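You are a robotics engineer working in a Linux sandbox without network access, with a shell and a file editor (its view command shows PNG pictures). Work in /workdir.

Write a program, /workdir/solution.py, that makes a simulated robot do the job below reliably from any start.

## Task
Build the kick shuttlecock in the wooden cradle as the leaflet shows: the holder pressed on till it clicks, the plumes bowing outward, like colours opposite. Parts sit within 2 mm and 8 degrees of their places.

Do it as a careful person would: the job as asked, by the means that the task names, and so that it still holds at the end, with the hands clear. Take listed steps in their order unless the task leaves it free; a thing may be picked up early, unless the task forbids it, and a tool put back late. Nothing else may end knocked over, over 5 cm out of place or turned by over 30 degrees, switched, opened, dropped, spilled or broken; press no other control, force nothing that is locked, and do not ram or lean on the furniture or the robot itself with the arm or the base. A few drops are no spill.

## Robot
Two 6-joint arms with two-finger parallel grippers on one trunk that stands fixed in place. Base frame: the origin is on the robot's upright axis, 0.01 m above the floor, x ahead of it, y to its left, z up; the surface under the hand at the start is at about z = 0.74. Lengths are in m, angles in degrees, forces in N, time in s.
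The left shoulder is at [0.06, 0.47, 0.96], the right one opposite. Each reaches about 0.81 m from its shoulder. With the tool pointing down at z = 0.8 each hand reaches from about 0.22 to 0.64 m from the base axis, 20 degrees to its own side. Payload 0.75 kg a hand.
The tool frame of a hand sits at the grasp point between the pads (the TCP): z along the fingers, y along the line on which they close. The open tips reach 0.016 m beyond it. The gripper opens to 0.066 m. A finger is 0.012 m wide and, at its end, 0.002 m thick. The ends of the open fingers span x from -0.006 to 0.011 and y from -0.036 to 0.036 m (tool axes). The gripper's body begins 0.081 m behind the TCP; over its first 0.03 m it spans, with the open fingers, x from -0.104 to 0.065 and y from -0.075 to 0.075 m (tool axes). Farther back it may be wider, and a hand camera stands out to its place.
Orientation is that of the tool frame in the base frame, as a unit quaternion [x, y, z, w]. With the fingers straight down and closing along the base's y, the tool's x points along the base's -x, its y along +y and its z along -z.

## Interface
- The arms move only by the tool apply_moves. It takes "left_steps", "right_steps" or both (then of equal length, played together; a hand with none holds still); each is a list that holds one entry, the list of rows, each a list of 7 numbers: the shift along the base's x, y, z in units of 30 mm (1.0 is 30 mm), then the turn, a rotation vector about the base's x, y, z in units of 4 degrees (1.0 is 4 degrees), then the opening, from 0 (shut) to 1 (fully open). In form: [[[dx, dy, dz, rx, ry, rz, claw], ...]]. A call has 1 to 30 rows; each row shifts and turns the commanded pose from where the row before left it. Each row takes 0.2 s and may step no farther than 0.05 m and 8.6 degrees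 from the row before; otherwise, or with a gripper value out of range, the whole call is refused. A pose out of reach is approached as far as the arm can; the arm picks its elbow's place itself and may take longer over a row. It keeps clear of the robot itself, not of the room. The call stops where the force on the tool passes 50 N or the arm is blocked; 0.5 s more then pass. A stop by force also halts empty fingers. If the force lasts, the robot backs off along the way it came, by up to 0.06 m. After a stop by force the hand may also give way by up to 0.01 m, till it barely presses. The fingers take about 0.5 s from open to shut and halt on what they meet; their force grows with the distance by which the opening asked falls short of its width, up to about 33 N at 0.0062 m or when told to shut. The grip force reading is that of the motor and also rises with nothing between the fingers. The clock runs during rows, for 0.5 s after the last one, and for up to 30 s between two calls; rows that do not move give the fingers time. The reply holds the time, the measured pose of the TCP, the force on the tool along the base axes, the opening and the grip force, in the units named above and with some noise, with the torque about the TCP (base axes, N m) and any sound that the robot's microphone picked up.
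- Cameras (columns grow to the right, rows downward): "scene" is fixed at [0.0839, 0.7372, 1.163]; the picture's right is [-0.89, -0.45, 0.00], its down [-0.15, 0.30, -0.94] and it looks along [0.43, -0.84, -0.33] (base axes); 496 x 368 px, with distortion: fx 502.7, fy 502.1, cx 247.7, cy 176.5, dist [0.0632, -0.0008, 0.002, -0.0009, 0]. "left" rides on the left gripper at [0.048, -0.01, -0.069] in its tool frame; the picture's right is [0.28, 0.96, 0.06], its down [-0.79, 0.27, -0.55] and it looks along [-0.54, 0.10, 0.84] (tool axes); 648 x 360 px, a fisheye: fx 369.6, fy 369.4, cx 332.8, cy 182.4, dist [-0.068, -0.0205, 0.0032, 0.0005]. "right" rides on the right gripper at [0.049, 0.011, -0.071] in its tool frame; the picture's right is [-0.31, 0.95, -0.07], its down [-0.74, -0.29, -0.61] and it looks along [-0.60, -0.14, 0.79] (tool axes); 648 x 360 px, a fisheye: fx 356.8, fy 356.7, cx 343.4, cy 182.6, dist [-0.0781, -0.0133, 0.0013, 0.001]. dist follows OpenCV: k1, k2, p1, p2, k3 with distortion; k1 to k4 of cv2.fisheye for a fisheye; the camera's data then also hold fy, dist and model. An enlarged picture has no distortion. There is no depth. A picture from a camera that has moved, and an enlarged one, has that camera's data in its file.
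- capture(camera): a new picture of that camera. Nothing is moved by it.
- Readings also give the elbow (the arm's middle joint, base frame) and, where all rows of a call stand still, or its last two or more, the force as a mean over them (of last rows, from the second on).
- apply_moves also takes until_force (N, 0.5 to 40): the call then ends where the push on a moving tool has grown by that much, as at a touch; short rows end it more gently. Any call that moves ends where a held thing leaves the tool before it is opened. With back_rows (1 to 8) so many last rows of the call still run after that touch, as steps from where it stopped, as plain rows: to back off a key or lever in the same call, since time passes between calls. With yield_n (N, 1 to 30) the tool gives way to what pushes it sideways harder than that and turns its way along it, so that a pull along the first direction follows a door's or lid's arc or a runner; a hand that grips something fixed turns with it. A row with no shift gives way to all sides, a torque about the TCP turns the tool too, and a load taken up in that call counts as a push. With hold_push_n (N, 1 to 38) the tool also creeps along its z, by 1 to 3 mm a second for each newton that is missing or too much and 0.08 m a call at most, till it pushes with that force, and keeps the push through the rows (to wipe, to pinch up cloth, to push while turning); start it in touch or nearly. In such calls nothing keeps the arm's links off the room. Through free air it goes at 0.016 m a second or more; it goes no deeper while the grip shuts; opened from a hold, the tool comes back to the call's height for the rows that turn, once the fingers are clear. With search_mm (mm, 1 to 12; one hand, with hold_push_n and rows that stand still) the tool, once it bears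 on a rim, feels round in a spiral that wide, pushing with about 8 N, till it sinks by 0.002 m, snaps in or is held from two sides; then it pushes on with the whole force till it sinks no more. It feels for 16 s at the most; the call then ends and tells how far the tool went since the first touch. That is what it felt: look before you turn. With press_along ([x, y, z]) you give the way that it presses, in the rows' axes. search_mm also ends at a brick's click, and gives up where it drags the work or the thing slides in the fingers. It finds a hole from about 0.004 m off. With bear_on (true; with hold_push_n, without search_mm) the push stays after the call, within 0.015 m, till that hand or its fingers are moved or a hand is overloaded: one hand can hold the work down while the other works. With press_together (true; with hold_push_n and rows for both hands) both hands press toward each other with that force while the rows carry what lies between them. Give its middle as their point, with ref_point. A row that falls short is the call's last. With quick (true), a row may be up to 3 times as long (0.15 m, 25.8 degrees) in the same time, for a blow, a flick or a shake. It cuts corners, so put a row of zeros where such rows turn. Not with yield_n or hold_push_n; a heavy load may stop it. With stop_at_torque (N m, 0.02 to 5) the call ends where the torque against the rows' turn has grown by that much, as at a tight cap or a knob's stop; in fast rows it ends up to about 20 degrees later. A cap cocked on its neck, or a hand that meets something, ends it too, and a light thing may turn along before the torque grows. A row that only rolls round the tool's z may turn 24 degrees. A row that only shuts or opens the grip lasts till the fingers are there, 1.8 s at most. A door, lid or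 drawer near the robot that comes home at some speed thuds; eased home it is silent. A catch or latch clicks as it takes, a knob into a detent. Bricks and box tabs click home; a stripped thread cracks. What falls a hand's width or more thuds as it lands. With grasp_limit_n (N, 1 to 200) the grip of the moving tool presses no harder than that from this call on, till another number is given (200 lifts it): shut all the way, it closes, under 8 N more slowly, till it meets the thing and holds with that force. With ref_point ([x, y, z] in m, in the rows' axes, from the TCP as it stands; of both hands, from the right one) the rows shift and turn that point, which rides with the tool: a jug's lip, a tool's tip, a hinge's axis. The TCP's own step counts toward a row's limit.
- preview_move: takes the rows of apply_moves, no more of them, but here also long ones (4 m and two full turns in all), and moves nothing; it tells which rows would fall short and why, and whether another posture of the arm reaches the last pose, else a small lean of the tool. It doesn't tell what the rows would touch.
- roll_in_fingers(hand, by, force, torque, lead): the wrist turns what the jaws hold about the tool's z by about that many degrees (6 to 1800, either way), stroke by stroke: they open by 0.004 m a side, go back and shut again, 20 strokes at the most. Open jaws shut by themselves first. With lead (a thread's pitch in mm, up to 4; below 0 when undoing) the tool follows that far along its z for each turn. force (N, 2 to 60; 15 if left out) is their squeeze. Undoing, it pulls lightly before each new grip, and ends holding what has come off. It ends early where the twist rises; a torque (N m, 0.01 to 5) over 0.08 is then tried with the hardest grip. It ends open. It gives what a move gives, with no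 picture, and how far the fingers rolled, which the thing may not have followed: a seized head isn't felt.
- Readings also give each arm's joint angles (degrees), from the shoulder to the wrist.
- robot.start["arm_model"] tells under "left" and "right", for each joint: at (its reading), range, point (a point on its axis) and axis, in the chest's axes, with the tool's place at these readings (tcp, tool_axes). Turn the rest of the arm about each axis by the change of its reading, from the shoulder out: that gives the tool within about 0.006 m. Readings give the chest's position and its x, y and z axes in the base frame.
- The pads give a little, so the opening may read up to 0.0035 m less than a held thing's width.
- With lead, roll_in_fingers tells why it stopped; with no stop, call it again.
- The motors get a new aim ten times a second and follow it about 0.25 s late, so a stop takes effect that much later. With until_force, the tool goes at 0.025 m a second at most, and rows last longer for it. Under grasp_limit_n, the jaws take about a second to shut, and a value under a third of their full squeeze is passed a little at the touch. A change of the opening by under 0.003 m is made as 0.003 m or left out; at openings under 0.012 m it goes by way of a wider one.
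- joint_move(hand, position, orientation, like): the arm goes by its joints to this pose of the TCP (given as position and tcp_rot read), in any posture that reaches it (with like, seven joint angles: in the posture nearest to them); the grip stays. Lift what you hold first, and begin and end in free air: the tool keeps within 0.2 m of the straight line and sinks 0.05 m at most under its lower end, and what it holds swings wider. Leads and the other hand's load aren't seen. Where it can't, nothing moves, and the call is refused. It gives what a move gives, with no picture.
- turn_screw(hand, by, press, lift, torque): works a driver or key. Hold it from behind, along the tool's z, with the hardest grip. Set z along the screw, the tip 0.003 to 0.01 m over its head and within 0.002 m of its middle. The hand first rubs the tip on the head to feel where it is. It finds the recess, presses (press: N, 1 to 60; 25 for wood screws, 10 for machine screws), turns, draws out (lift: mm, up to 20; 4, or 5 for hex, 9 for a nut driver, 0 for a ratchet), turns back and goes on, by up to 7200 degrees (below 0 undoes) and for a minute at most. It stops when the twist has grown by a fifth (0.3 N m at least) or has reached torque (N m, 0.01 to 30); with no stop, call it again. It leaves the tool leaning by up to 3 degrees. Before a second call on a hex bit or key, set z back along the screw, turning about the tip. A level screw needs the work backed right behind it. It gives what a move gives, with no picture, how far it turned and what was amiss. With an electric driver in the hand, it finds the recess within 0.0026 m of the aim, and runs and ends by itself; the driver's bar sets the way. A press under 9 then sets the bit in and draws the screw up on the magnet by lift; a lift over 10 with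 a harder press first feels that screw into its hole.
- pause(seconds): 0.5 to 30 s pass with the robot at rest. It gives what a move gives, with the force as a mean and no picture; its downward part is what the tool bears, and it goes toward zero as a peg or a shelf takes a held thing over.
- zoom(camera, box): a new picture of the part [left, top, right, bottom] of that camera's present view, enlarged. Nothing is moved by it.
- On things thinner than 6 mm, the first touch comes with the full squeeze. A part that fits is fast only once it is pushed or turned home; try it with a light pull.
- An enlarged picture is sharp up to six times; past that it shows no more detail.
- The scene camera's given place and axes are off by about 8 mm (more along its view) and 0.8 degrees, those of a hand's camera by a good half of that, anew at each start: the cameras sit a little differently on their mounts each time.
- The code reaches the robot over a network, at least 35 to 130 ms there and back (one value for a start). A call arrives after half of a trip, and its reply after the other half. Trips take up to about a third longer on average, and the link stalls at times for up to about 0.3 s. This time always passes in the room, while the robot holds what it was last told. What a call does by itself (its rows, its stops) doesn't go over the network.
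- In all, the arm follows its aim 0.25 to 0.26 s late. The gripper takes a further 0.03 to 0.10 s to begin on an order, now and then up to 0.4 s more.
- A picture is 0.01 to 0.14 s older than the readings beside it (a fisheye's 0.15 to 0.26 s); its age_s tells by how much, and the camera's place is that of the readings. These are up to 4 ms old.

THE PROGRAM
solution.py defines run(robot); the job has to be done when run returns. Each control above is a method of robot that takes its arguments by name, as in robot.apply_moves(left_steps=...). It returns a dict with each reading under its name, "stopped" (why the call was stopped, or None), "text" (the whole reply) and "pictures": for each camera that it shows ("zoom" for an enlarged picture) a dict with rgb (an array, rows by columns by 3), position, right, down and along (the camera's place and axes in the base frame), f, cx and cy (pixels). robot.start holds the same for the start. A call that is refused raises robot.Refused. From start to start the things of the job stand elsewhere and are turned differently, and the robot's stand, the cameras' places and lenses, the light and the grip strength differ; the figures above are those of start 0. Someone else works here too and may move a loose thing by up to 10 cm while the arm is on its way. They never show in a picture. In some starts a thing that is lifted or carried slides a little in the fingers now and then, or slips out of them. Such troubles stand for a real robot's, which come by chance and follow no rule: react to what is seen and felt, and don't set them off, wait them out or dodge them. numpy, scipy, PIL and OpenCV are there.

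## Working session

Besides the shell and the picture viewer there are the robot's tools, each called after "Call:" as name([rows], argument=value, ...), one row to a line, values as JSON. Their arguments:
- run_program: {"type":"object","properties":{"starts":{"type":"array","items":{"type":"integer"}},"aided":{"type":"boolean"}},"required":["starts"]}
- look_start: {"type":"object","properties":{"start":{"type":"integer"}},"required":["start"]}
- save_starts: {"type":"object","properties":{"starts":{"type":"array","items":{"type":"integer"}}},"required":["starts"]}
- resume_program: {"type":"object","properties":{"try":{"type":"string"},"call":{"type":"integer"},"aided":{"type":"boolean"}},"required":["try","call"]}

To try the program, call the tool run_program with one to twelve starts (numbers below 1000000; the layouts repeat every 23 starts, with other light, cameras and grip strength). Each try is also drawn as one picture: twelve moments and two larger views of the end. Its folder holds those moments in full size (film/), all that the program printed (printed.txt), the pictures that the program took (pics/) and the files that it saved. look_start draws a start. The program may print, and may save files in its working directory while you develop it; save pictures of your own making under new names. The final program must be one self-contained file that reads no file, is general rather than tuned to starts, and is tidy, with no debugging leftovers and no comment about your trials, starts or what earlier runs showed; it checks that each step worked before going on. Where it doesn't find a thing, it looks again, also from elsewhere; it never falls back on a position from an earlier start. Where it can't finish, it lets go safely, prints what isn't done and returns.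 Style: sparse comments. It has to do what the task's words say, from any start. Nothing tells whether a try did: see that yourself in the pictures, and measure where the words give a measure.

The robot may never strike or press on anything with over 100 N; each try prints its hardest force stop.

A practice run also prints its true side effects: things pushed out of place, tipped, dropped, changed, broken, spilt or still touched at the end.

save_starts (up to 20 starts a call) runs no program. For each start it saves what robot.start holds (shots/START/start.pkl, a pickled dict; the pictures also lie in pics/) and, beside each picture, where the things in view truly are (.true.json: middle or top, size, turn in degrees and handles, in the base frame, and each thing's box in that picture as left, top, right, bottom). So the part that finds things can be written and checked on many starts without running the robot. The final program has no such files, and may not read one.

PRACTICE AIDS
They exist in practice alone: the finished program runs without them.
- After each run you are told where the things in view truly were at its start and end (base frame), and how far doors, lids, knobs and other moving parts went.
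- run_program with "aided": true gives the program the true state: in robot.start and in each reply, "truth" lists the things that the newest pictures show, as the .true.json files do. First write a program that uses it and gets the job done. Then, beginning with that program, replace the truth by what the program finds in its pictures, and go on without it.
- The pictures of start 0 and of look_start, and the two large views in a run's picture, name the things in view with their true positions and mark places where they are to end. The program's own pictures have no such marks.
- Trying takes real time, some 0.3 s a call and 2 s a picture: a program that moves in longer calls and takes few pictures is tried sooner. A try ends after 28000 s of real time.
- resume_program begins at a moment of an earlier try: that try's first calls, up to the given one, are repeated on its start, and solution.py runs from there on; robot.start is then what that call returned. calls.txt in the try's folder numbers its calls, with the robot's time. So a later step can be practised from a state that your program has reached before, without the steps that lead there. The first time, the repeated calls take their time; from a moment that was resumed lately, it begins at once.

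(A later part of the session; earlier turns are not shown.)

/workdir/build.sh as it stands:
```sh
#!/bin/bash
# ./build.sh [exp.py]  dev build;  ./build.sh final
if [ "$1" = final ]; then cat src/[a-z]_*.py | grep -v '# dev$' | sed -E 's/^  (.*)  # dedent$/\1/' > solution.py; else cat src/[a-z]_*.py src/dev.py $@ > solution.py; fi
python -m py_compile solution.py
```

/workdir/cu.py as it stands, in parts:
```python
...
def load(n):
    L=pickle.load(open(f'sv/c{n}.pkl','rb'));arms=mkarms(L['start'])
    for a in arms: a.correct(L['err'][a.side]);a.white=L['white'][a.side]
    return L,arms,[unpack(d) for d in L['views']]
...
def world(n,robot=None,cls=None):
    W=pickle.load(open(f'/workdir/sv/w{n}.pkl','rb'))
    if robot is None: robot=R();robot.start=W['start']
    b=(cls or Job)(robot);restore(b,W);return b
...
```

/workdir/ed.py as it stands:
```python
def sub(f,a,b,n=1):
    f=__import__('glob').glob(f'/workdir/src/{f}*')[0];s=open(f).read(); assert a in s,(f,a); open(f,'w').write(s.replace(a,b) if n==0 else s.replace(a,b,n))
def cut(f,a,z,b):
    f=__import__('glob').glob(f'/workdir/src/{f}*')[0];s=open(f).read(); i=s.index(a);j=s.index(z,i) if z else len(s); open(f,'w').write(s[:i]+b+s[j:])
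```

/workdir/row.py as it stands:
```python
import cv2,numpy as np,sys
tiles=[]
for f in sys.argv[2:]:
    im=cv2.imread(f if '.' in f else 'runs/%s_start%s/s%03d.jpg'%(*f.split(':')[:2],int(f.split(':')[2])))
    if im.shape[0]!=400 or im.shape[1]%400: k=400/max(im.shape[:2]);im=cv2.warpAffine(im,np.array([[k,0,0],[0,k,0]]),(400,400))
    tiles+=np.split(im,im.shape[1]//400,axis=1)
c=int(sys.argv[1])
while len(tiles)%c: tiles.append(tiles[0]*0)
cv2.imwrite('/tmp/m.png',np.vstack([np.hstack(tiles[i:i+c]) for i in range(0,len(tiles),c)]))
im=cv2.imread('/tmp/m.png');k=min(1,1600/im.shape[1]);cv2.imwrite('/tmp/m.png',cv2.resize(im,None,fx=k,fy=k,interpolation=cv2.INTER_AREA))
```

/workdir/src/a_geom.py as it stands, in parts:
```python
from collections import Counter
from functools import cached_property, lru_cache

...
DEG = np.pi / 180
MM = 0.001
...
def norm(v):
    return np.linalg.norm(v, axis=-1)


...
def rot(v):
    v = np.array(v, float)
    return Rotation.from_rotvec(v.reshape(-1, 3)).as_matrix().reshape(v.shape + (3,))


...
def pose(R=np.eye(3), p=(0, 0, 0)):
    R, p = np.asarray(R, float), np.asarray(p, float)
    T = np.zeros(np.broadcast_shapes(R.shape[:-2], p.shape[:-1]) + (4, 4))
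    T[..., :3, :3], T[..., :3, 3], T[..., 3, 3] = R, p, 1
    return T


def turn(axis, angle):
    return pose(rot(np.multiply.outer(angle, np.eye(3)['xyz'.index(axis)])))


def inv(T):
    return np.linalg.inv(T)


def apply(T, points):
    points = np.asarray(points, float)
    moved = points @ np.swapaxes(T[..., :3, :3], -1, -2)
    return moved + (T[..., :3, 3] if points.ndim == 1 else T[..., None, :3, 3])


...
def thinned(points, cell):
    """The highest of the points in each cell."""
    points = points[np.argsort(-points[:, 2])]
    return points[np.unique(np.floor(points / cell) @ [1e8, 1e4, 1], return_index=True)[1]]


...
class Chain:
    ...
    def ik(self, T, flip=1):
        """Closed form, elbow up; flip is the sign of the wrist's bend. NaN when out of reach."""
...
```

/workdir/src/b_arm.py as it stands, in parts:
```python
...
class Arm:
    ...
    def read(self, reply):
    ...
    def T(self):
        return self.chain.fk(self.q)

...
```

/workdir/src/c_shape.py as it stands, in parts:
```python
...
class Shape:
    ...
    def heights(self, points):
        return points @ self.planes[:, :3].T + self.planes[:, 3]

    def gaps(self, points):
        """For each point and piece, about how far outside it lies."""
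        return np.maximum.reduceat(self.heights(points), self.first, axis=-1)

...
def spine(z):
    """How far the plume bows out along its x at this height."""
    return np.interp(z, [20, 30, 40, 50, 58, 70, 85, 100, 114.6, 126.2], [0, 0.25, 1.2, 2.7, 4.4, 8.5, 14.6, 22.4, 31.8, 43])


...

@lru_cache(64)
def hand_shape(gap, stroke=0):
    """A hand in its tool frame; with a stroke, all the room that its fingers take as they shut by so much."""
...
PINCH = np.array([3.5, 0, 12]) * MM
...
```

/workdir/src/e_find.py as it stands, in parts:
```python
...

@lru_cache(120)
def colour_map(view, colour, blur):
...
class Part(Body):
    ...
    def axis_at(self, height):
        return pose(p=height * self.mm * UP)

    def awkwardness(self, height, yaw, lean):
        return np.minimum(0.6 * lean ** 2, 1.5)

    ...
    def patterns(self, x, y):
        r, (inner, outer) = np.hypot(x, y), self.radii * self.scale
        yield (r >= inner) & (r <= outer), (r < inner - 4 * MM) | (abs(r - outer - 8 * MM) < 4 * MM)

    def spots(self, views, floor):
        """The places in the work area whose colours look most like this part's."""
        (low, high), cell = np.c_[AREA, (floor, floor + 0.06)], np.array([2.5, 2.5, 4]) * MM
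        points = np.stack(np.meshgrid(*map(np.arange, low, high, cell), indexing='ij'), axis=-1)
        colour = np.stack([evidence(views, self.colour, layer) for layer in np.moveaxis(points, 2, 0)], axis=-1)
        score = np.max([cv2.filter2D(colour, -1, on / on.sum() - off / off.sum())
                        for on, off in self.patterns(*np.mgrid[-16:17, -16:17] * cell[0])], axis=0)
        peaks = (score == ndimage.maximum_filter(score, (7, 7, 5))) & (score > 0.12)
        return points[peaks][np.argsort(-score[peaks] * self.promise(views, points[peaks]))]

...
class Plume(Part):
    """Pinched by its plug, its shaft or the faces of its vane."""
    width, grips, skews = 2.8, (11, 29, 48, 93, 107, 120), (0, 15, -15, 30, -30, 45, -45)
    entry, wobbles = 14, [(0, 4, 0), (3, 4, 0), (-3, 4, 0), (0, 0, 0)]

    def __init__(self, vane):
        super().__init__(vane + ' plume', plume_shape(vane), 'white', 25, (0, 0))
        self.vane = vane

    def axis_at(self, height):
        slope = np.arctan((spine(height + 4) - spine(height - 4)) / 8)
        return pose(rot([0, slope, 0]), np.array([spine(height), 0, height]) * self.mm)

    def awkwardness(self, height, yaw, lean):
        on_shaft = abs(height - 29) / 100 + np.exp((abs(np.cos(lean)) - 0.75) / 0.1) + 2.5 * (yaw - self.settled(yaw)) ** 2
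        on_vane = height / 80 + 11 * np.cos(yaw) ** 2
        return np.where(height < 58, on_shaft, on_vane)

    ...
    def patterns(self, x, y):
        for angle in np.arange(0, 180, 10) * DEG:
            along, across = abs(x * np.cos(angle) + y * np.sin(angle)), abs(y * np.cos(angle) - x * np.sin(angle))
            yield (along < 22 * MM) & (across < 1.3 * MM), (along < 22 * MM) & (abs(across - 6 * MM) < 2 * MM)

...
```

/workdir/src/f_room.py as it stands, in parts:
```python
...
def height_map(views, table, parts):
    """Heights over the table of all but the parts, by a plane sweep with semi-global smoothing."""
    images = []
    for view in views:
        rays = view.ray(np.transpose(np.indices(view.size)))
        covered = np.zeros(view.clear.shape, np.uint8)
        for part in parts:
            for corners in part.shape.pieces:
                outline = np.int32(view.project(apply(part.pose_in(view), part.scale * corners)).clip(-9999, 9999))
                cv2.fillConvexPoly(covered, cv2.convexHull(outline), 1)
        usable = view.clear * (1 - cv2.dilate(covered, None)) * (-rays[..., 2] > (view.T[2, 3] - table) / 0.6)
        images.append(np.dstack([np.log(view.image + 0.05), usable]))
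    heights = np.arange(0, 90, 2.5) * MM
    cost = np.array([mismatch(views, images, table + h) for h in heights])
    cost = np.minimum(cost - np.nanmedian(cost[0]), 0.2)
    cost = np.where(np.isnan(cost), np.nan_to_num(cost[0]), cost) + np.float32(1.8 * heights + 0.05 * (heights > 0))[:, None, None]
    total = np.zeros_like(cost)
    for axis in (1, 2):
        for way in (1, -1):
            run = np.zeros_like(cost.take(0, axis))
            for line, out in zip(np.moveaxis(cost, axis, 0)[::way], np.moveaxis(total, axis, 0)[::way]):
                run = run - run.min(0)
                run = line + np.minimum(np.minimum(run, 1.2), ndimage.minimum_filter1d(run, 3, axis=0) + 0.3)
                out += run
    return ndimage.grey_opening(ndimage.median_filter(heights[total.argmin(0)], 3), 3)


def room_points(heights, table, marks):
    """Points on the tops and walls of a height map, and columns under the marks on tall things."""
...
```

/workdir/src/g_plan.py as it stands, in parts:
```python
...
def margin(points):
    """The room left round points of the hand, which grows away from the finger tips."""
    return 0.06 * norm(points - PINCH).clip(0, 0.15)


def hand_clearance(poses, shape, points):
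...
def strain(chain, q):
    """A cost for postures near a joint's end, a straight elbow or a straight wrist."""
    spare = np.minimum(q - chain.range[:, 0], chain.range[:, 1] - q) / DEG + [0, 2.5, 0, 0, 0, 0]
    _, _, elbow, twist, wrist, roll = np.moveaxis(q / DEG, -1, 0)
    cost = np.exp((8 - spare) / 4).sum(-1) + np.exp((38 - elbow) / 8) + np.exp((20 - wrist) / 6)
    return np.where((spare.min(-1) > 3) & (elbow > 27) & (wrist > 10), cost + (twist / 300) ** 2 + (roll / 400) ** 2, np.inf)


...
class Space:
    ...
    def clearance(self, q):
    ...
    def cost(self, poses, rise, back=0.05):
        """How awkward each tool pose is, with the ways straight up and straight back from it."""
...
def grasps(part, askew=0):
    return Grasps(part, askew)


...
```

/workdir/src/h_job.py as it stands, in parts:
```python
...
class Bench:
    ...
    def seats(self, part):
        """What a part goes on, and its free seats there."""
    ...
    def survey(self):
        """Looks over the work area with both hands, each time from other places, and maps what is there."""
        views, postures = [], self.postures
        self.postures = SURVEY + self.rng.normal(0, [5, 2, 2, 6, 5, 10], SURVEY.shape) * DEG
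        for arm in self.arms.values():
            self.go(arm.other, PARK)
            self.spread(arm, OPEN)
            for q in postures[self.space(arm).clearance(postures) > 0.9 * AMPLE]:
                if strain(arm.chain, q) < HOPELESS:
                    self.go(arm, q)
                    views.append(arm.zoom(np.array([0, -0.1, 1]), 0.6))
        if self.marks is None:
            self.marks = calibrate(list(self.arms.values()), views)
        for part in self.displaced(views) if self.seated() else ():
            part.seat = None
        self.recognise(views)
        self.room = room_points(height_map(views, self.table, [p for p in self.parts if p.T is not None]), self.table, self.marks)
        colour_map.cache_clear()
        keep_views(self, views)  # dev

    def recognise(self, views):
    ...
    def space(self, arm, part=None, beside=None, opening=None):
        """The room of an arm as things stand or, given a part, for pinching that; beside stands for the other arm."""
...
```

```bash
cd /workdir; cat > /tmp/e.py <<'E'
from ed import *
sub('a_','import cached_property, lru_cache','import cached_property, lru_cache, reduce')
sub('e_','''score = np.max([cv2.filter2D(colour, -1, on / on.sum() - off / off.sum())
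                        for on, off in self.patterns(*np.mgrid[-16:17, -16:17] * cell[0])], axis=0)''','''score = reduce(np.maximum, (cv2.filter2D(colour, -1, on / on.sum() - off / off.sum())
                                    for on, off in self.patterns(*np.mgrid[-16:17, -16:17] * cell[0])))''')
sub('e_','@lru_cache(120)','@lru_cache(64)')
sub('h_','''        self.room = room_points(height_map(views, self.table, [p for p in self.parts if p.T is not None]), self.table, self.marks)
        colour_map.cache_clear()
''','''        colour_map.cache_clear()
        self.room = room_points(height_map(views, self.table, [p for p in self.parts if p.T is not None]), self.table, self.marks)
''')
E
PYTHONPATH=. python /tmp/e.py; sed -i 's/^h=height_map/colour_map.cache_clear();h=height_map/' t44.py; ./build.sh; cat lib.py; OMP_NUM_THREADS=1 python t44.py 10 | tail -9
```

```text
import glob as _g
for _f in sorted(_g.glob('/workdir/src/[a-z]_*.py'))+['/workdir/src/dev.py']:
    exec(compile(open(_f).read(),_f,'exec'))
LOGFILE=None
from mont import mont
import glob,sys,json
red disc 475 peak 508 virt 900 30
yellow disc 475 peak 508 virt 900 32
pink plume 477 peak 510 virt 902 37
green plume 485 peak 518 virt 910 42
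steel washer 485 peak 518 virt 910 44
rec 485 peak 518 virt 910 46
hm 402 peak 698 virt 1089 55
clear 402 peak 698 virt 1089 55
grasps 443 peak 698 virt 1089 58
```

```bash
cd /workdir; cat tr.py; for s in 7 0 1; do echo == $s; grep -n -B7 TROUBLE runs/037_start$s/log.txt | cut -c1-190; done
```

```text
import sys,re
# tr.py run:start t0 t1 : log lines between times
r,s=sys.argv[1].split(':');a,b=int(sys.argv[2]),int(sys.argv[3])
for l in open(f'runs/{r}_start{s}/log.txt'):
    m=re.match(r'\[(\d+)\]',l)
    if m and a<=int(m[1])<=b:
        l=re.sub(r'(\d\.\d)\d+(?=[^\[]*\])',r'\1',l);l=re.sub(r'(\d\.\d\d)\d+',r'\1',l);l=re.sub(r'\s+',' ',l).replace('[ ','[').replace(' ]',']').replace(' plume','')
        if 'refit' in l and len(sys.argv)<5: l=re.sub(r'\] \[[^\]]*\] #','] #',l)
        print(l[:170])
== 7
181-[1125] handover 0.939 [ 23.48  34.13  95.91  72.16  76.73 -45.65] [  50.23   42.29   66.62   42.9    44.22 -105.6 ] [0.39 0.12 0.9 ] [ 2.35  0.   46.96]
182-[1143]   refit pink plume 0.737 135 0 [] [-0.   0.  -0.   0.5 -0.3 -0. ] #77
183-[1143]   hold 3.1 [ 0.25 -0.05 -0.34  1.44 -0.56 -1.82] pinch [ 0.37  0.25 10.67]
184-[1144]   close pink plume 0.733 117 [-0.47  0.35 -0.03 -0.03 -0.02 -0.02] #78
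185-[1148]   close pink plume 0.619 67 [-0.6   0.52  0.58  0.01 -0.13  0.13] #79
186-[1151]   close pink plume 0.319 51 [-0.57  0.52  0.32 -0.12  0.   -0.05] #80
187-[1156]   close pink plume 0.132 52 [-0.53  0.58  0.24 -0.2   0.1  -0.22] #81
188:[1156] TROUBLE the pink plume is not where it was expected build>mount>regrasp>hand_over>close_on
== 0
103-[765]     off [ 0.69  1.91 18.6  -0.01  0.33  0.47] [-7.3  9.   0.8] [-0.65  0.83  2.06]
104-[776]   refit yellow disc 0.721 385 0 [0.69 0.67] [-0.2  0.7 -0.2 -0.2 -0.3  0.2  0.1 -0.   1.2] #42
105-[776]     off [ 0.58  2.02 18.66 -0.28  0.29  0.47] [-7.3  9.   0.8] [-0.45  0.85  1.83]
106-[785]   refit yellow disc 0.721 386 0 [0.69 0.63] [-0.2  0.7 -0.2 -0.  -0.4  0.3 -0.1  0.   1.1] #43
107-[785]     off [ 0.37  0.47 12.51  0.03  0.33  0.53] [-4.6  4.8  0.5] [-0.5   0.95  1.72]
108-[791]   refit yellow disc 0.716 252 1 [0.67 0.61] [-0.1 -0.3  0.3  0.2 -0.3  1.6] #44
109-[791]     off [ -0.01  -0.17   7.38 -25.61  -8.34   0.03]
110:[791] TROUBLE the yellow disc is not in its place build>mount
--
285-[1710]   refit green plume 0.636 149 4 [0.69 0.32 0.74 0.66] [-0.2  0.2  0.1 -0.2  0.1  0.3] #124
286-[1710]     off [-0.6   0.18  0.13  3.53  4.43  0.28]
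287-[1710] CHECKPOINT 634 done green plume
288-[1710]   direct [1.36 1.13]
289-[1711] pick green plume right 4.381 0.013 [ 2.3   0.   46.06] [ 0.49  0.21 -0.85] [ 23.77  58.16  58.35  -1.9   32.81 -32.25]
290-[1722]   close green plume 0.809 167 [-0.92 -0.16 -0.03 -0.18 -0.99  0.16] #125
291-[1730]   close green plume 0.212 152 [-0.97 -0.11 -0.   -0.27 -0.97  0.21] #126
292:[1730] TROUBLE the green plume is not where it was expected build>mount>pick>close_on
== 1
80-[685]     off [-0.49  0.86 21.77 -1.    0.26  0.92] [-4.4 -3.9 -0.5] [-0.53 -0.68  1.88]
81-[699]   refit red disc 0.81 368 0 [0.69 0.82] [-0.1  0.4  0.5 -0.5  0.7 -0.3  0.3  0.2 -0. ] #31
82-[699]     off [-0.52  0.45 21.96 -0.23  0.26  0.93] [-4.4 -3.9 -0.5] [-0.54 -0.69  1.96]
83-[708]   refit red disc 0.811 366 0 [0.69 0.82] [-0.1  0.4  0.6 -0.5  0.7 -0.3  0.4  0.   0.1] #32
84-[708]     off [-0.19  0.43 16.82 -0.08  0.15  0.92] [ 2.7  4.4 -0.3] [-0.66 -0.61  1.94]
85-[713]   refit red disc 0.514 293 1 [0.69 0.75] [-0.6 -0.4 -0.7  0.3  0.1  0.1] #33
86-[713]     off [  0.24  -0.94   9.02 -16.78   0.77  -0.03]
87:[713] TROUBLE the red disc is not in its place build>mount
```

```bash
cd /workdir; python row.py 4 037:7:78 037:7:79 037:7:80 037:7:81 037:0:125 037:0:126; cp /tmp/m.png /tmp/m1.png; python row.py 1 037:0:43 037:0:44 037:1:33; python tr.py 037:0 791 1010 | cut -c1-150 | head -40
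```

```text
[791] refit yellow disc 0.71 252 1 [0.6 0.6] #44 
[791] off [-0.0 -0.1 7.3 -25.6 -8.3 0.0] 
[791] TROUBLE the yellow disc is not in its place build>mount 
[879] stack #45 
[879] red disc 0.68 116.84 [-0.0 -0.3 0. -0.0 0.2 0.] 
[880] feather holder [0.8] 
[880] yellow disc [0.8] 
[881] pink [0.8 0.8] 
[881] green [0.8 0.7] 
[887] CHECKPOINT 292 survey 2 of 22 views 
[888] direct [0.9 0.2] 
[889] pick yellow disc right 1.47 0.04 [0. -0. 1.4] [-0. 0.0 -1.] [44.1 56.5 50.8 0.3 71.8 114.7] 
[898] close yellow disc 0.88 163 [0.4 1.0 2.0 0.1 0.3 -0.1] #46 
[902] close yellow disc 0.88 161 [0.5 0.9 1.9 0.0 0.3 -0.1] #47 
[910] close yellow disc 0.88 160 [0.2 1.0 1.8 0.1 0.3 -0.1] #48 
[913] close yellow disc 0.88 160 [0.4 1.0 1.4 0.1 0.2 -0.1] #49 
[924] refit yellow disc 0.84 147 0 [] #50 
[924] hold 33.1 [0.6 0.8 -1.0 -0.6 0.6 -0.3] pinch [-0.6 -0.5 0.8] 
[924] direct or taken 0.37 4.78 
[924] CHECKPOINT 311 held yellow disc 
[938] refit yellow disc 0.68 257 0 [0.7 0.6] #51 
[938] off [-0.7 -0.7 31.2 -0.6 1.0 0.1] [7.1 6.2 -2.7] [0.1 -0.7 2.4] 
[938] insert yellow disc right 0.37 [36.3 44.3 75.5 30.7 49.5 105.4] [37.7 46.3 82.5 82.7 39.3 -67.1] 
[946] refit yellow disc 0.65 255 8 [0.7 0.5] #52 
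[946] off [0.7 -0.7 18.9 0.4 0.0 -0.4] [0.8 0.1 2.7] [-0.0 -0.4 2.6] 
[964] refit yellow disc 0.73 384 0 [0.7 0.5] #53 
[964] off [0.6 -0.8 18.9 0.2 -0.0 -0.4] [0.8 0.1 2.7] [0.2 -0.6 2.4] 
[974] refit yellow disc 0.76 386 0 [0.7 0.5] #54 
[974] off [0.0 0.1 13.1 0.0 0.6 -0.4] [1.9 1. -1.6] [0.2 -0.7 2.3] 
[980] refit yellow disc 0.77 273 0 [0.7 0.5] #55 
[980] off [0.5 0.3 0.1 -0.0 0.0 0.] 
[980] CHECKPOINT 332 done yellow disc 
[981] direct [0.8 0.2] 
[981] pick feather holder right 0.39 0.03 [0. 0. 16.3] [-0.3 -0.1 -0.9] [46.8 33.6 104.0 7.4 62.3 19.5] 
[991] close feather holder 0.84 164 [-0.0 0.5 0.5 -0.2 -0.0 -0.1] #56 
[994] close feather holder 0.84 166 [0.2 0.2 0.3 -1.2 -1.0 -0.2] #57 
[997] close feather holder 0.78 173 [0.4 -0.0 0.1 -1.6 -1.9 -0.2] #58 
[1002] close feather holder 0.76 174 [0.7 -0.1 0.0 -1.8 -2.2 -0.2] #59 
[1008] refit feather holder 0.82 158 0 [] #60 
[1008] hold 22.1 [-0.9 -0.8 -0.1 2.4 -1.7 0.9] pinch [0.1 0.6 16.2] 
```

View /tmp/m1.png

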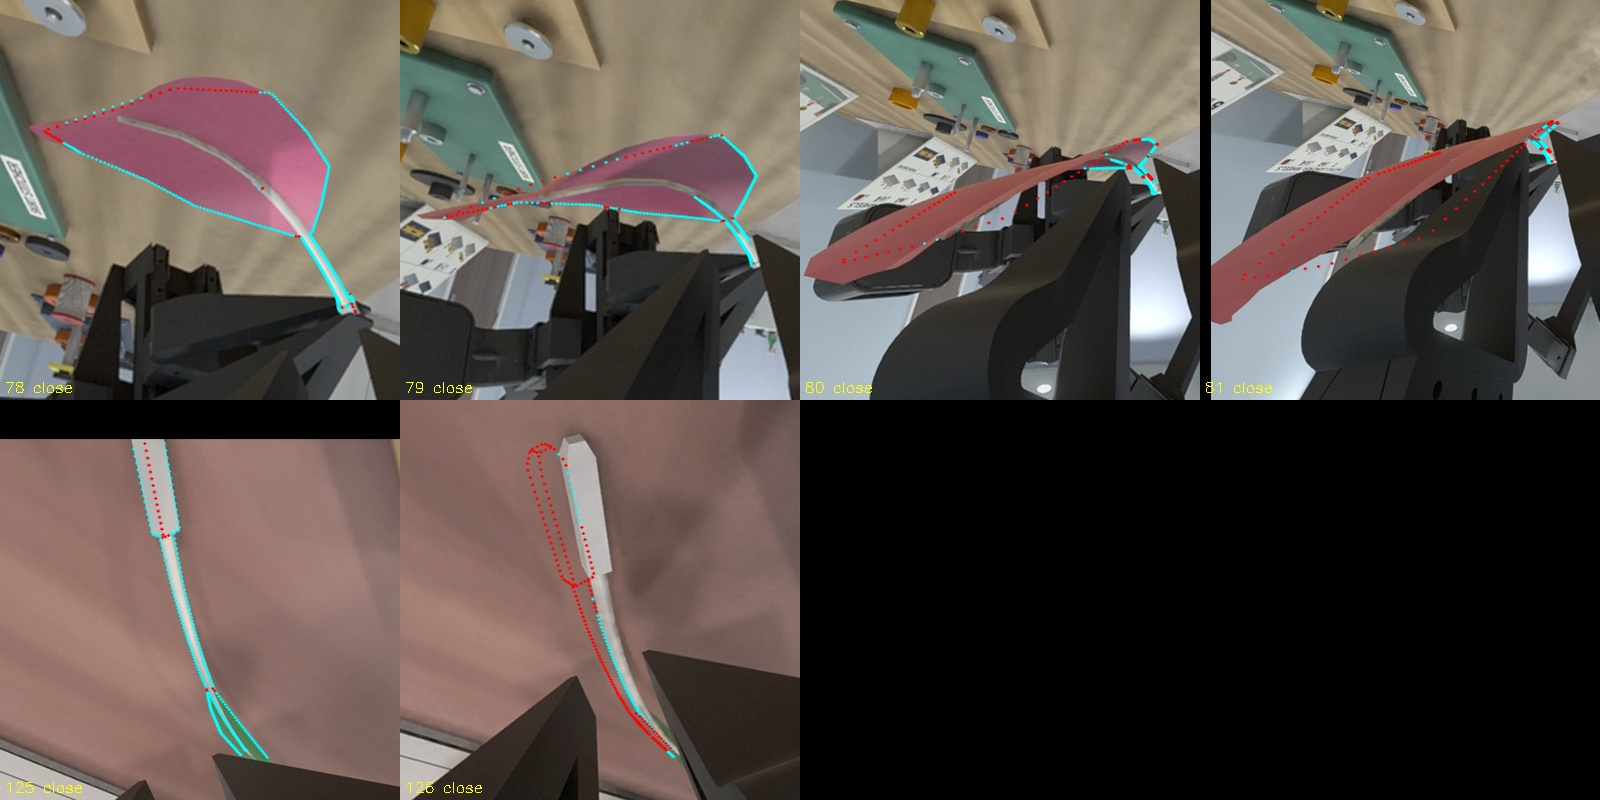

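View /tmp/m.png

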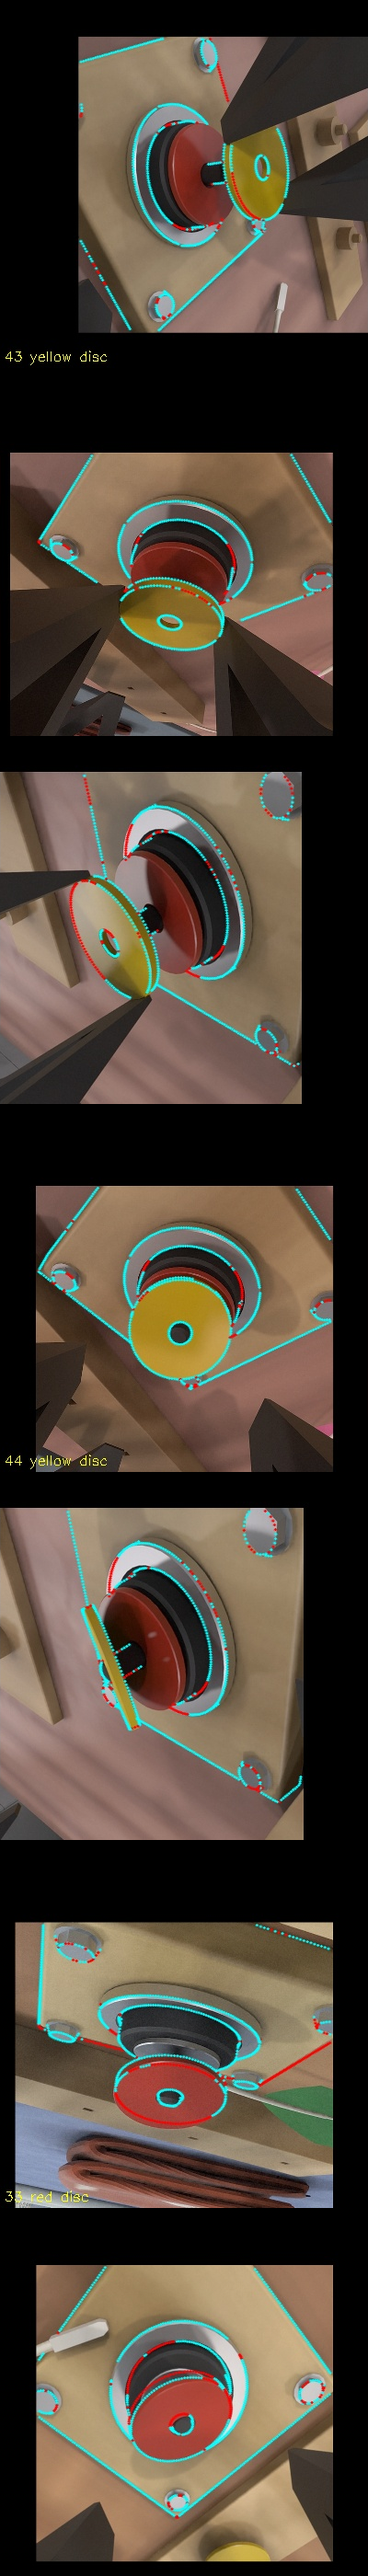

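```bash
cd /workdir; cat t33.py; cat t28.py; OMP_NUM_THREADS=1 python t28.py 3,646,33
```

```text
exec(open('cu.py').read())
LOGFILE='/tmp/t20.log'
for a in sys.argv[1:]:
    n,x,y=map(int,a.split(','))
    b=world(n);p=min(b.plumes,key=lambda p:norm(p.T[:2,3]/MM-[x,y]))
    for o in b.order:
        if o is not p: base,seats=b.seats(o);o.seat=seats[-1];o.T=base.T@o.seat
    for sk in p.skews:
        g=grasps(p,sk);o=[]
        for arm in b.arms.values():
            sp=b.space(arm,p,opening=g.opening);T=p.T@g.first;c=sp.cost(T,.04,.022)+g.first_cost;j=c.argmin();q=arm.chain.ik(T[j])
            if np.isfinite(c[j]): o.append(f'{arm.side[0]} {c[j]:.1f} aw {g.first_cost[j]:.1f} st {strain(arm.chain,q):.1f} cl {sp.clearance(q[None])[0]/MM:.1f} h{apply(g.first[j],PINCH)[2]/p.mm:.0f} z{T[j,:3,2]} y{T[j,:3,1]} q{(q/DEG).round()}')
        print(n,sk,*o,flush=True)
exec(open('cu.py').read())
LOGFILE='/tmp/t20.log'
tiles=[]
for a in sys.argv[1:]:
    n,x,y=map(int,a.split(','))
    b=world(n);L,arms,V=load(n)
    p=min(b.plumes,key=lambda p:norm(p.T[:2,3]/MM-[x,y]));c=apply(p.T,p.shape.middle)
    V=[v for v in V if np.all(abs(v.project(c)-v.size/2)<v.size/2-70)];V.sort(key=lambda v:norm(v.T[:3,3]-c))
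    for v in (V[0],V[min(2,len(V)-1)]):
        uv=v.project(c);k=400/(0.26*v.f/norm(v.T[:3,3]-c));tiles.append(cv2.warpAffine(v.rgb,np.array([[k,0,200-k*uv[0]],[0,k,200-k*uv[1]]]),(400,400),flags=cv2.INTER_CUBIC))
    im=np.full((400,400,3),255,np.uint8)
    def px(P): return np.int32(np.c_[200-(P[:,1]-c[1])*1300,200-(P[:,0]-c[0])*1300])
    R=b.room[np.argsort(b.room[:,2])]
    for q,z in zip(px(R),R[:,2]-b.table): cv2.circle(im,tuple(map(int,q)),2,[int(x) for x in cv2.applyColorMap(np.uint8([[min(z*2800,255)]]),cv2.COLORMAP_JET)[0,0,::-1]],-1)
    for o in b.parts:
        for q in px(b.skin(o)): cv2.circle(im,tuple(map(int,q)),0,(0,0,0),-1)
    tiles.append(im)
    class R: pass
show(tiles,3)
```

View /tmp/m.png

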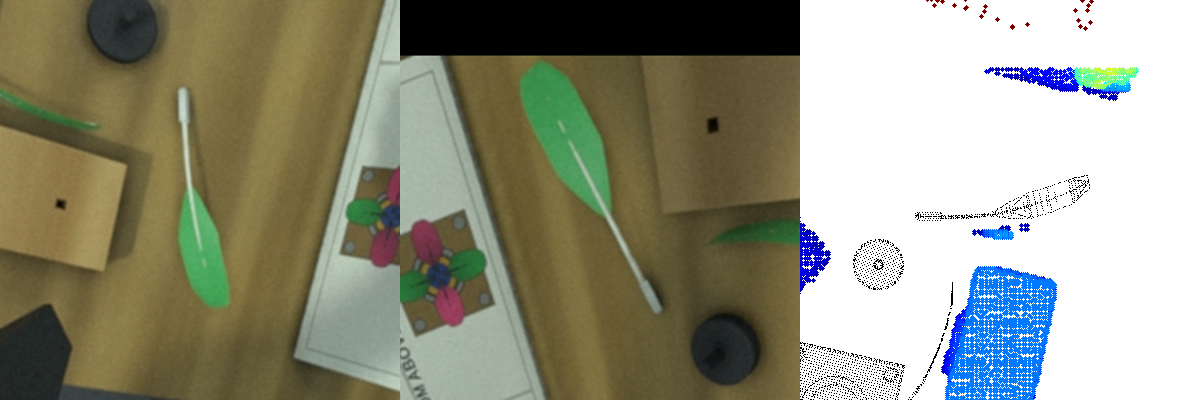

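```bash
cd /workdir; cat > t45.py <<'E'
exec(open('cu.py').read())
LOGFILE='/tmp/t20.log'
b=world(3);p=min(b.plumes,key=lambda p:norm(p.T[:2,3]/MM-[646,33]))
print(p.T,b.table, apply(p.T,[p.axis_at(h)[:3,3] for h in p.grips])[:,2]/MM-b.table/MM)
for o in b.order:
    if o is not p: base,seats=b.seats(o);o.seat=seats[-1];o.T=base.T@o.seat
room=b.room
for name,keep in (('all',room[:,0]<9),('noblob',room[:,0]<0.62),('none',room[:,0]<0.3)):
  b.room=room[keep]
  for sk in p.skews:
    g=grasps(p,sk);o=[]
    for arm in b.arms.values():
        sp=b.space(arm,p,opening=g.opening);T=p.T@g.first;c=sp.cost(T,.04,.022)+g.first_cost;j=c.argmin();q=arm.chain.ik(T[j])
        if c[j]<300: o.append(f'{arm.side[0]} {c[j]:.1f} aw {g.first_cost[j]:.1f} st {strain(arm.chain,q):.1f} cl {sp.clearance(q[None])[0]/MM:.1f} h{apply(g.first[j],PINCH)[2]/p.mm:.0f} z{T[j,:3,2]} y{T[j,:3,1]} q{(q/DEG).round()}')
    if o: print(name,sk,*o,flush=True)
E
OMP_NUM_THREADS=1 python t45.py
```

```text
[[ 0.7   0.72 -0.03  0.65]
 [-0.19  0.14 -0.97  0.03]
 [-0.69  0.68  0.24  0.76]
 [ 0.    0.    0.    1.  ]] 0.7600932320138354 [ 6.16 10.38 13.47 12.88 10.54  6.58]
all 15 r 46.5 aw 2.6 st 4.2 cl -9.2 h48 z[ 0.52  0.6  -0.61] y[-0.47 -0.4  -0.78] q[  34.   69.   43.   34.   23. -124.]
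all -15 r 56.2 aw 2.3 st 4.0 cl -10.0 h48 z[ 0.63  0.46 -0.62] y[0.47 0.4  0.78] q[37. 68. 45. -3. 19. 93.]
all -30 l 205.4 aw 5.0 st 4.4 cl -14.2 h11 z[ 0.48 -0.71 -0.51] y[0.85 0.51 0.09] q[ 32.  69.  48.  76.  21. -94.] r 40.0 aw 4.3 st 4.2 cl -8.8 h48 z[ 0.6   0.47 -0.64] y[-0.8   0.38 -0.47] q[ 37.  69.  41.   2.  23. -38.]
all -45 l 196.1 aw 8.0 st 4.6 cl -7.8 h11 z[ 0.47 -0.67 -0.57] y[ 0.73  0.66 -0.17] q[ 32.  69.  45.  57.  22. -57.]
noblob 15 r 41.0 aw 2.6 st 4.2 cl -9.2 h48 z[ 0.52  0.6  -0.61] y[-0.47 -0.4  -0.78] q[  34.   69.   43.   34.   23. -124.]
noblob -15 r 33.7 aw 2.6 st 4.5 cl -8.4 h48 z[ 0.52  0.6  -0.61] y[0.47 0.4  0.78] q[33. 69. 42. 35. 24. 55.]
noblob -30 l 202.6 aw 5.0 st 4.4 cl -14.1 h11 z[ 0.48 -0.71 -0.51] y[0.85 0.51 0.09] q[ 32.  69.  48.  76.  21. -94.] r 39.4 aw 4.3 st 4.2 cl -8.8 h48 z[ 0.6   0.47 -0.64] y[-0.8   0.38 -0.47] q[ 37.  69.  41.   2.  23. -38.]
noblob -45 l 196.1 aw 8.0 st 4.6 cl -7.8 h11 z[ 0.47 -0.67 -0.57] y[ 0.73  0.66 -0.17] q[ 32.  69.  45.  57.  22. -57.]
none 0 r 250.0 aw 0.4 st 4.2 cl -15.2 h48 z[ 0.77  0.35 -0.53] y[-0.51 -0.15 -0.85] q[ 42.  69.  47. -62.  20. -13.]
none 15 r 9.2 aw 2.4 st 4.0 cl -1.8 h48 z[ 0.58  0.53 -0.62] y[-0.47 -0.4  -0.78] q[  36.   68.   44.   18.   20. -107.]
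none -15 r 8.6 aw 2.1 st 4.4 cl -0.9 h48 z[ 0.67  0.39 -0.63] y[-0.71  0.12 -0.69] q[ 39.  69.  41. -22.  23. -34.]
none -30 l 193.6 aw 5.0 st 4.4 cl -14.1 h11 z[ 0.48 -0.71 -0.51] y[0.85 0.51 0.09] q[ 32.  69.  48.  76.  21. -94.] r 8.8 aw 4.3 st 4.2 cl 4.6 h48 z[ 0.6   0.47 -0.64] y[-0.8   0.38 -0.47] q[ 37.  69.  41.   2.  23. -38.]
none -45 l 196.1 aw 8.0 st 4.6 cl -7.8 h11 z[ 0.47 -0.67 -0.57] y[ 0.73  0.66 -0.17] q[ 32.  69.  45.  57.  22. -57.] r 71.5 aw 5.9 st 4.5 cl -11.0 h48 z[ 0.82  0.31 -0.49] y[-0.57  0.6  -0.57] q[ 43.  69.  47. -75.  23.  47.]
```

```bash
cd /workdir; cat > t46.py <<'E'
exec(open('cu.py').read())
LOGFILE='/tmp/t20.log'
b=world(3);p=min(b.plumes,key=lambda p:norm(p.T[:2,3]/MM-[646,33]))
for o in b.order:
    if o is not p: base,seats=b.seats(o);o.seat=seats[-1];o.T=base.T@o.seat
rng=np.random.default_rng(0);skin=thinned(p.shape.skin*p.scale,3*MM)
for arm in b.arms.values():
  for h0,h1 in ((3,18),(22,56)):
    X=rng.uniform((h0,0,-45,-180),(h1,360,45,180),(200000,4));sp=b.space(arm,p,opening=0.02)
    for it in range(5):
        h,yaw,sk,lean=X.T;yaw,sk,lean=yaw*DEG,sk*DEG,lean*DEG
        sl=np.arctan((spine(h+4)-spine(h-4))/8);A=pose(rot(np.c_[0*h,sl,0*h]),np.c_[spine(h),0*h,h]*p.mm)
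        G=A@turn('z',yaw)@turn('x',sk)@turn('y',np.pi+lean)@pose(p=-PINCH);T=p.T@G
        c=p.awkwardness(h,yaw,lean)+abs(sk/DEG)/8;ok=(strain(arm.chain,arm.chain.ik(T))<10)&(c<10)&(h>=h0)&(h<=h1)
        ok[ok]=hand_clearance(G[ok],hand_shape(0.016),skin)>0
        if not ok.any(): break
        c[~ok]=np.inf;c[ok]+=sp.cost(T[ok],.04,.022);k=np.argsort(c)[:30];j=k[0];best=X[j];X=np.repeat(X[k],30,0)+rng.normal(0,3,(900,4))
    else:
        q=arm.chain.ik(T[j]);L=apply(inv(T[j]),sp.points);g=sp.hand.gaps(L);i=(g.min(1)-margin(L)).argmin()
        print(arm.side,best,c[j],sp.clearance(q[None])/MM,q/DEG,T[j,:3,1],'piece',g[i].argmin(),g[i].min()/MM,L[i]/MM,sp.points[i])
E
OMP_NUM_THREADS=1 python t46.py
```

```text
left [   3.5   330.23  -28.27 -124.13] 48.17277596044856 [-7.17] [ 31.63  69.18  44.54  54.48  24.46 -75.12] [0.87 0.49 0.11] piece 10 -1.9778074951174311 [ 62.72   6.99 -75.98] [0.6  0.13 0.77]
left [  22.82  352.09   -5.63 -124.98] 502.3857152096933 [-15.03] [  33.6    69.32   48.33   81.98   17.3  -131.31] [0.8  0.21 0.55] piece 8 -6.995559505582658 [ 17.83 -69.   -92.72] [0.54 0.08 0.77]
right [ 51.24 170.94 -18.01  59.7 ] 30.06210639099464 [-7.59] [ 36.43  69.39  38.66   5.22  27.26 -54.34] [-0.81  0.17 -0.56] piece 0 -6.563223570670944 [ 2.59  9.64 -0.85] [ 0.63 -0.02  0.78]
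```

```bash
cd /workdir; sed -i 's/^rng=np.random/b.room=b.room[b.room[:,0]<0.62];rng=np.random/' t46.py; OMP_NUM_THREADS=1 python t46.py; python - <<'E'
import pickle
L=pickle.load(open('/workdir/sv/w3.pkl','rb'))
for t in L['start'].get('truth',[]): print({k:v for k,v in t.items() if k!='box'} if isinstance(t,dict) else t)
E
```

```text
left [   4.62  330.7   -26.82 -124.79] 40.34425745333931 [-7.45] [ 31.46  69.41  44.5   57.2   24.73 -79.18] [0.88 0.47 0.12] piece 10 -2.650805182905669 [ 62.35   5.29 -77.5 ] [0.6  0.13 0.77]
left [  22.82  352.09   -5.63 -124.98] 502.3857152096933 [-15.03] [  33.6    69.32   48.33   81.98   17.3  -131.31] [0.8  0.21 0.55] piece 8 -6.995559505582658 [ 17.83 -69.   -92.72] [0.54 0.08 0.77]
right [ 55.6  179.18   0.84  56.21] 10.078028510607062 [-3.43] [ 33.22  69.31  39.49  29.24  29.28 -98.67] [-0.72 -0.16 -0.67] piece 0 -0.39363105310106017 [ -5.77  30.86 -27.11] [ 0.6  -0.04  0.78]
{'name': 'rubber foot', 'centre': [0.605, 0.056, 0.771], 'size': [0.039, 0.039, 0.027], 'yaw': 151.0, 'tilt': 0, 'foot_top_z': [0.758, 0.785]}
{'name': 'steel washer', 'centre': [0.525, 0.198, 0.777], 'size': [0.029, 0.029, 0.002], 'yaw': 40.0, 'tilt': 0, 'foot_top_z': [0.776, 0.778]}
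{'name': 'red disc', 'centre': [0.584, 0.155, 0.778], 'size': [0.037, 0.037, 0.003], 'yaw': -127.0, 'tilt': 0, 'foot_top_z': [0.776, 0.779]}
{'name': 'yellow disc', 'centre': [0.467, 0.243, 0.778], 'size': [0.037, 0.037, 0.003], 'yaw': 36.0, 'tilt': 0, 'foot_top_z': [0.776, 0.779]}
{'name': 'pink plume', 'centre': [0.41, -0.059, 0.761], 'size': [0.048, 0.025, 0.129], 'yaw': 63.0, 'tilt': 76, 'foot_top_z': [0.72, 0.802]}
{'name': 'green plume', 'centre': [0.655, -0.04, 0.761], 'size': [0.048, 0.025, 0.129], 'yaw': -16.0, 'tilt': 76, 'foot_top_z': [0.72, 0.802]}
{'name': 'pink plume', 'centre': [0.308, 0.042, 0.761], 'size': [0.048, 0.025, 0.129], 'yaw': 75.0, 'tilt': 76, 'foot_top_z': [0.72, 0.802]}
{'name': 'green plume', 'centre': [0.531, 0.031, 0.771], 'size': [0.048, 0.025, 0.129], 'yaw': 43.0, 'tilt': 91, 'foot_top_z': [0.757, 0.785]}
{'name': 'feather holder', 'centre': [0.314, -0.025, 0.771], 'size': [0.024, 0.024, 0.026], 'yaw': -96.0, 'tilt': 0, 'foot_top_z': [0.758, 0.784]}
{'name': 'feather block', 'centre': [0.477, -0.024, 0.769], 'size': [0.061, 0.245, 0.022], 'yaw': -103.0, 'tilt': 0, 'foot_top_z': [0.758, 0.78]}
{'name': 'folded red t-shirt', 'centre': [0.502, -0.322, 0.789], 'size': [0.189, 0.229, 0.021], 'yaw': -102.0, 'tilt': 0, 'foot_top_z': [0.776, 0.801]}
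{'name': 'folded red t-shirt', 'centre': [0.506, -0.318, 0.768], 'size': [0.189, 0.229, 0.021], 'yaw': -105.0, 'tilt': 0, 'foot_top_z': [0.755, 0.78]}
{'name': 'peg board', 'centre': [0.53, 0.195, 0.77], 'size': [0.055, 0.245, 0.024], 'yaw': -127.0, 'tilt': 0, 'foot_top_z': [0.758, 0.782]}
{'name': 'tension disc', 'centre': [0.597, 0.294, 0.777], 'size': [0.027, 0.027, 0.004], 'yaw': 60.0, 'tilt': 0, 'foot_top_z': [0.775, 0.779]}
```

```bash
cd /workdir; sed -i 's/for h0,h1 in ((3,18),(22,56)):/for h0,h1 in ((22,48),(49,52))*(arm.side=="right"):/' t46.py; OMP_NUM_THREADS=1 python t46.py; cat t17.py
```

```text
right [ 47.86   3.77  -2.12 -53.37] 25.540273462537574 [-7.58] [33.97 69.22 41.5  28.23 24.19 78.66] [0.67 0.18 0.72] piece 8 -1.543573462815577 [ 23.46 -74.37 -78.63] [ 0.54 -0.06  0.78]
right [ 51.91  -1.59   1.93 -58.39] 13.579414700694342 [-4.86] [34.52 69.37 39.26 16.85 27.9  96.18] [0.74 0.11 0.66] piece 5 -1.6281309437595968 [  4.87 -30.45 -30.09] [ 0.6  -0.04  0.78]
exec(open('cu.py').read())
LOGFILE='/tmp/t17.log'
for n in sys.argv[1:]:
    L,arms,V=load(n);t=time.time();log('====',n)
    b=Bench(arms[0].robot);b.marks=L['pts'];b.recognise(V)
    K=[p for p in b.parts if p.T is not None];t1=time.time()
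    H=height_map(V,b.table,K);b.room=room_points(H,b.table,b.marks)
    print(n,f'{t1-t:.0f} {time.time()-t1:.0f}s',len(b.room),f'{b.cradle.scale:.3f} {b.table:.3f}','z',np.array([p.T[2,3]-b.table for p in K]).round(4)/MM,[round(p.match*100) for p in K],flush=True)
    pickle.dump(dict(T=[p.T for p in b.parts],scale=b.cradle.scale,decoys=[d.T for d in b.decoys],table=b.table,room=b.room,H=H,marks=b.marks,err=L['err'],white=L['white'],start={k:v for k,v in L['start'].items()}),open(f'sv/w{n}.pkl','wb'))
    im=cv2.applyColorMap(np.uint8(np.clip(H/MM*3.5+20,0,255)),cv2.COLORMAP_TURBO)
    for p in K:
        ij=((apply(p.T,p.shape.skin*p.scale)[:,:2]-AREA[0])/CELL).round().astype(int).clip(0,np.array(H.shape)-1);im[ij[:,0],ij[:,1]]=255
    cv2.imwrite(f'v/h{n}.png',im[::-1,::-1]);colour_map.cache_clear()
```

```bash
cd /workdir; cat > /tmp/e.py <<'E'
from ed import *
sub('f_','''    return ndimage.grey_opening(ndimage.median_filter(heights[total.argmin(0)], 3), 3)
''','''    found = ndimage.grey_opening(ndimage.median_filter(heights[total.argmin(0)], 3), 3)
    bulky = ndimage.binary_erosion(found, iterations=4)
    return found * ndimage.binary_propagation(bulky, mask=found > 0)
''')
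sub('e_','(11, 29, 48, 93, 107, 120)','(11, 29, 44, 52, 93, 107, 120)')
sub('e_','on_shaft = abs(height - 29) / 100 +','on_shaft = abs(height - 29) / 100 + (height > 50) +')
E
PYTHONPATH=. python /tmp/e.py; ./build.sh; export OMP_NUM_THREADS=1; python t17.py 3; python t33.py 3,646,33 | cut -c1-250; cat mock.py t36.py
```

```text
3 25 7s 33847 1.019 0.760 z [ 0.   1.1 -1.3 18.6 17.9  1.1  1.5  3.3 14.9 18.3] [73, 84, 83, 87, 88, 81, 84, 87, 78, 88]
3 0 l 14575216.7 aw 0.2 st 4.1 cl -46.5 h11 z[ 0.68 -0.36 -0.64] y[-0.72 -0.14 -0.68] q[ 40.  68.  46. -28.  19. 151.] r 10.7 aw 1.3 st 4.4 cl -3.5 h52 z[ 0.54  0.49 -0.68] y[0.72 0.14 0.68] q[35. 69. 39. 12. 28. 98.]
3 15 l 324116.5 aw 2.1 st 4.5 cl -29.1 h11 z[ 0.54 -0.59 -0.6 ] y[ 0.68 -0.11  0.72] q[  35.   67.   48.   39.   16. -111.] r 41.7 aw 3.6 st 3.7 cl -9.2 h52 z[ 0.5   0.62 -0.6 ] y[-0.47 -0.39 -0.79] q[  33.   68.   44.   42.   24. -132.]
3 -15 l 1965.2 aw 2.3 st 4.4 cl -12.7 h11 z[ 0.52 -0.65 -0.55] y[0.85 0.34 0.4 ] q[  34.   68.   49.   62.   17. -100.] r 54.2 aw 3.3 st 3.8 cl -10.0 h52 z[ 0.67  0.42 -0.61] y[0.47 0.39 0.79] q[ 38.  67.  47. -20.  18. 110.]
3 30 l 1559418.4 aw 4.1 st 6.8 cl -34.1 h29 z[ 0.56 -0.62 -0.55] y[ 0.45 -0.34  0.83] q[  36.   69.   46.   48.   13. -139.] r 61.7 aw 4.2 st 4.6 cl -10.2 h44 z[ 0.61  0.46 -0.64] y[ 0.79 -0.38  0.48] q[ 37.  69.  42.  -1.  22. 145.]
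3 -30 l 212.0 aw 5.0 st 4.4 cl -14.3 h11 z[ 0.48 -0.71 -0.51] y[0.85 0.51 0.09] q[ 32.  69.  48.  76.  21. -94.] r 61.0 aw 4.4 st 4.8 cl -10.2 h44 z[ 0.61  0.53 -0.59] y[-0.79  0.38 -0.48] q[ 37.  68.  45.  14.  16. -50.]
3 45
3 -45 l 233.8 aw 8.0 st 4.6 cl -8.1 h11 z[ 0.47 -0.67 -0.57] y[ 0.73  0.66 -0.17] q[ 32.  69.  45.  57.  22. -56.] r 94.2 aw 6.1 st 4.7 cl -11.7 h44 z[ 0.72  0.39 -0.58] y[-0.67  0.61 -0.43] q[ 40.  69.  44. -38.  20.  14.]
exec(open('cu.py').read())
LOGFILE=None
def play(self,poses,**k):
    self.command=poses[-1];a=self.nominal.ik(self.command);self.q=a+self.sag(a);self.gap=self.opening or getattr(self,"w",.012)-.01;self.w=self.opening or self.w
Arm.play=play
def follow(self,path,pace=1): self.q=path[-1];self.anchor(0)
Arm.follow=follow
def settle(self,goal,*a): self.q=self.chain.ik(goal);self.anchor(0)
Arm.settle=settle;Arm.glide=settle
class V:
    def __init__(s,arm): s.side=arm.side;s.T=arm.T@arm.mount;s.shift=np.zeros(3)
Arm.look=lambda s,p,r:V(s)
def fit(d,*a,**k):
    for b in d:b.match,b.seen=.85,300
snap=lambda *a:''
showing=lambda v,p:v
exec(open('mock.py').read())
import re
for n in sys.argv[1:]:
    b=world(n);DEV['known']=True;t=time.time();LOGFILE=f'/tmp/t36_{n}.log';open(LOGFILE,'w');msg=''
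    try: b.build(False);b.withdraw()
    except Trouble as e: msg=f'{e} {where_raised()}'
    L=open(LOGFILE).read()
    print(n,len(b.seated()),f'{time.time()-t:.0f}s',[round(float(x),1) for x in re.findall(r'pick \w+ \w+ \w+ ([\d.]+)',L)],'ho',L.count('handover'),'paths',[round(float(x)) for x in re.findall(r'path \w+ \d+ (-[1-9][\d.]+)',L)],msg,flush=True)
```

```bash
cd /workdir; sed -i 's/^showing=/Bench.survey=lambda s:None\nshowing=/' mock.py; ./build.sh
```

```text
(no output)
```

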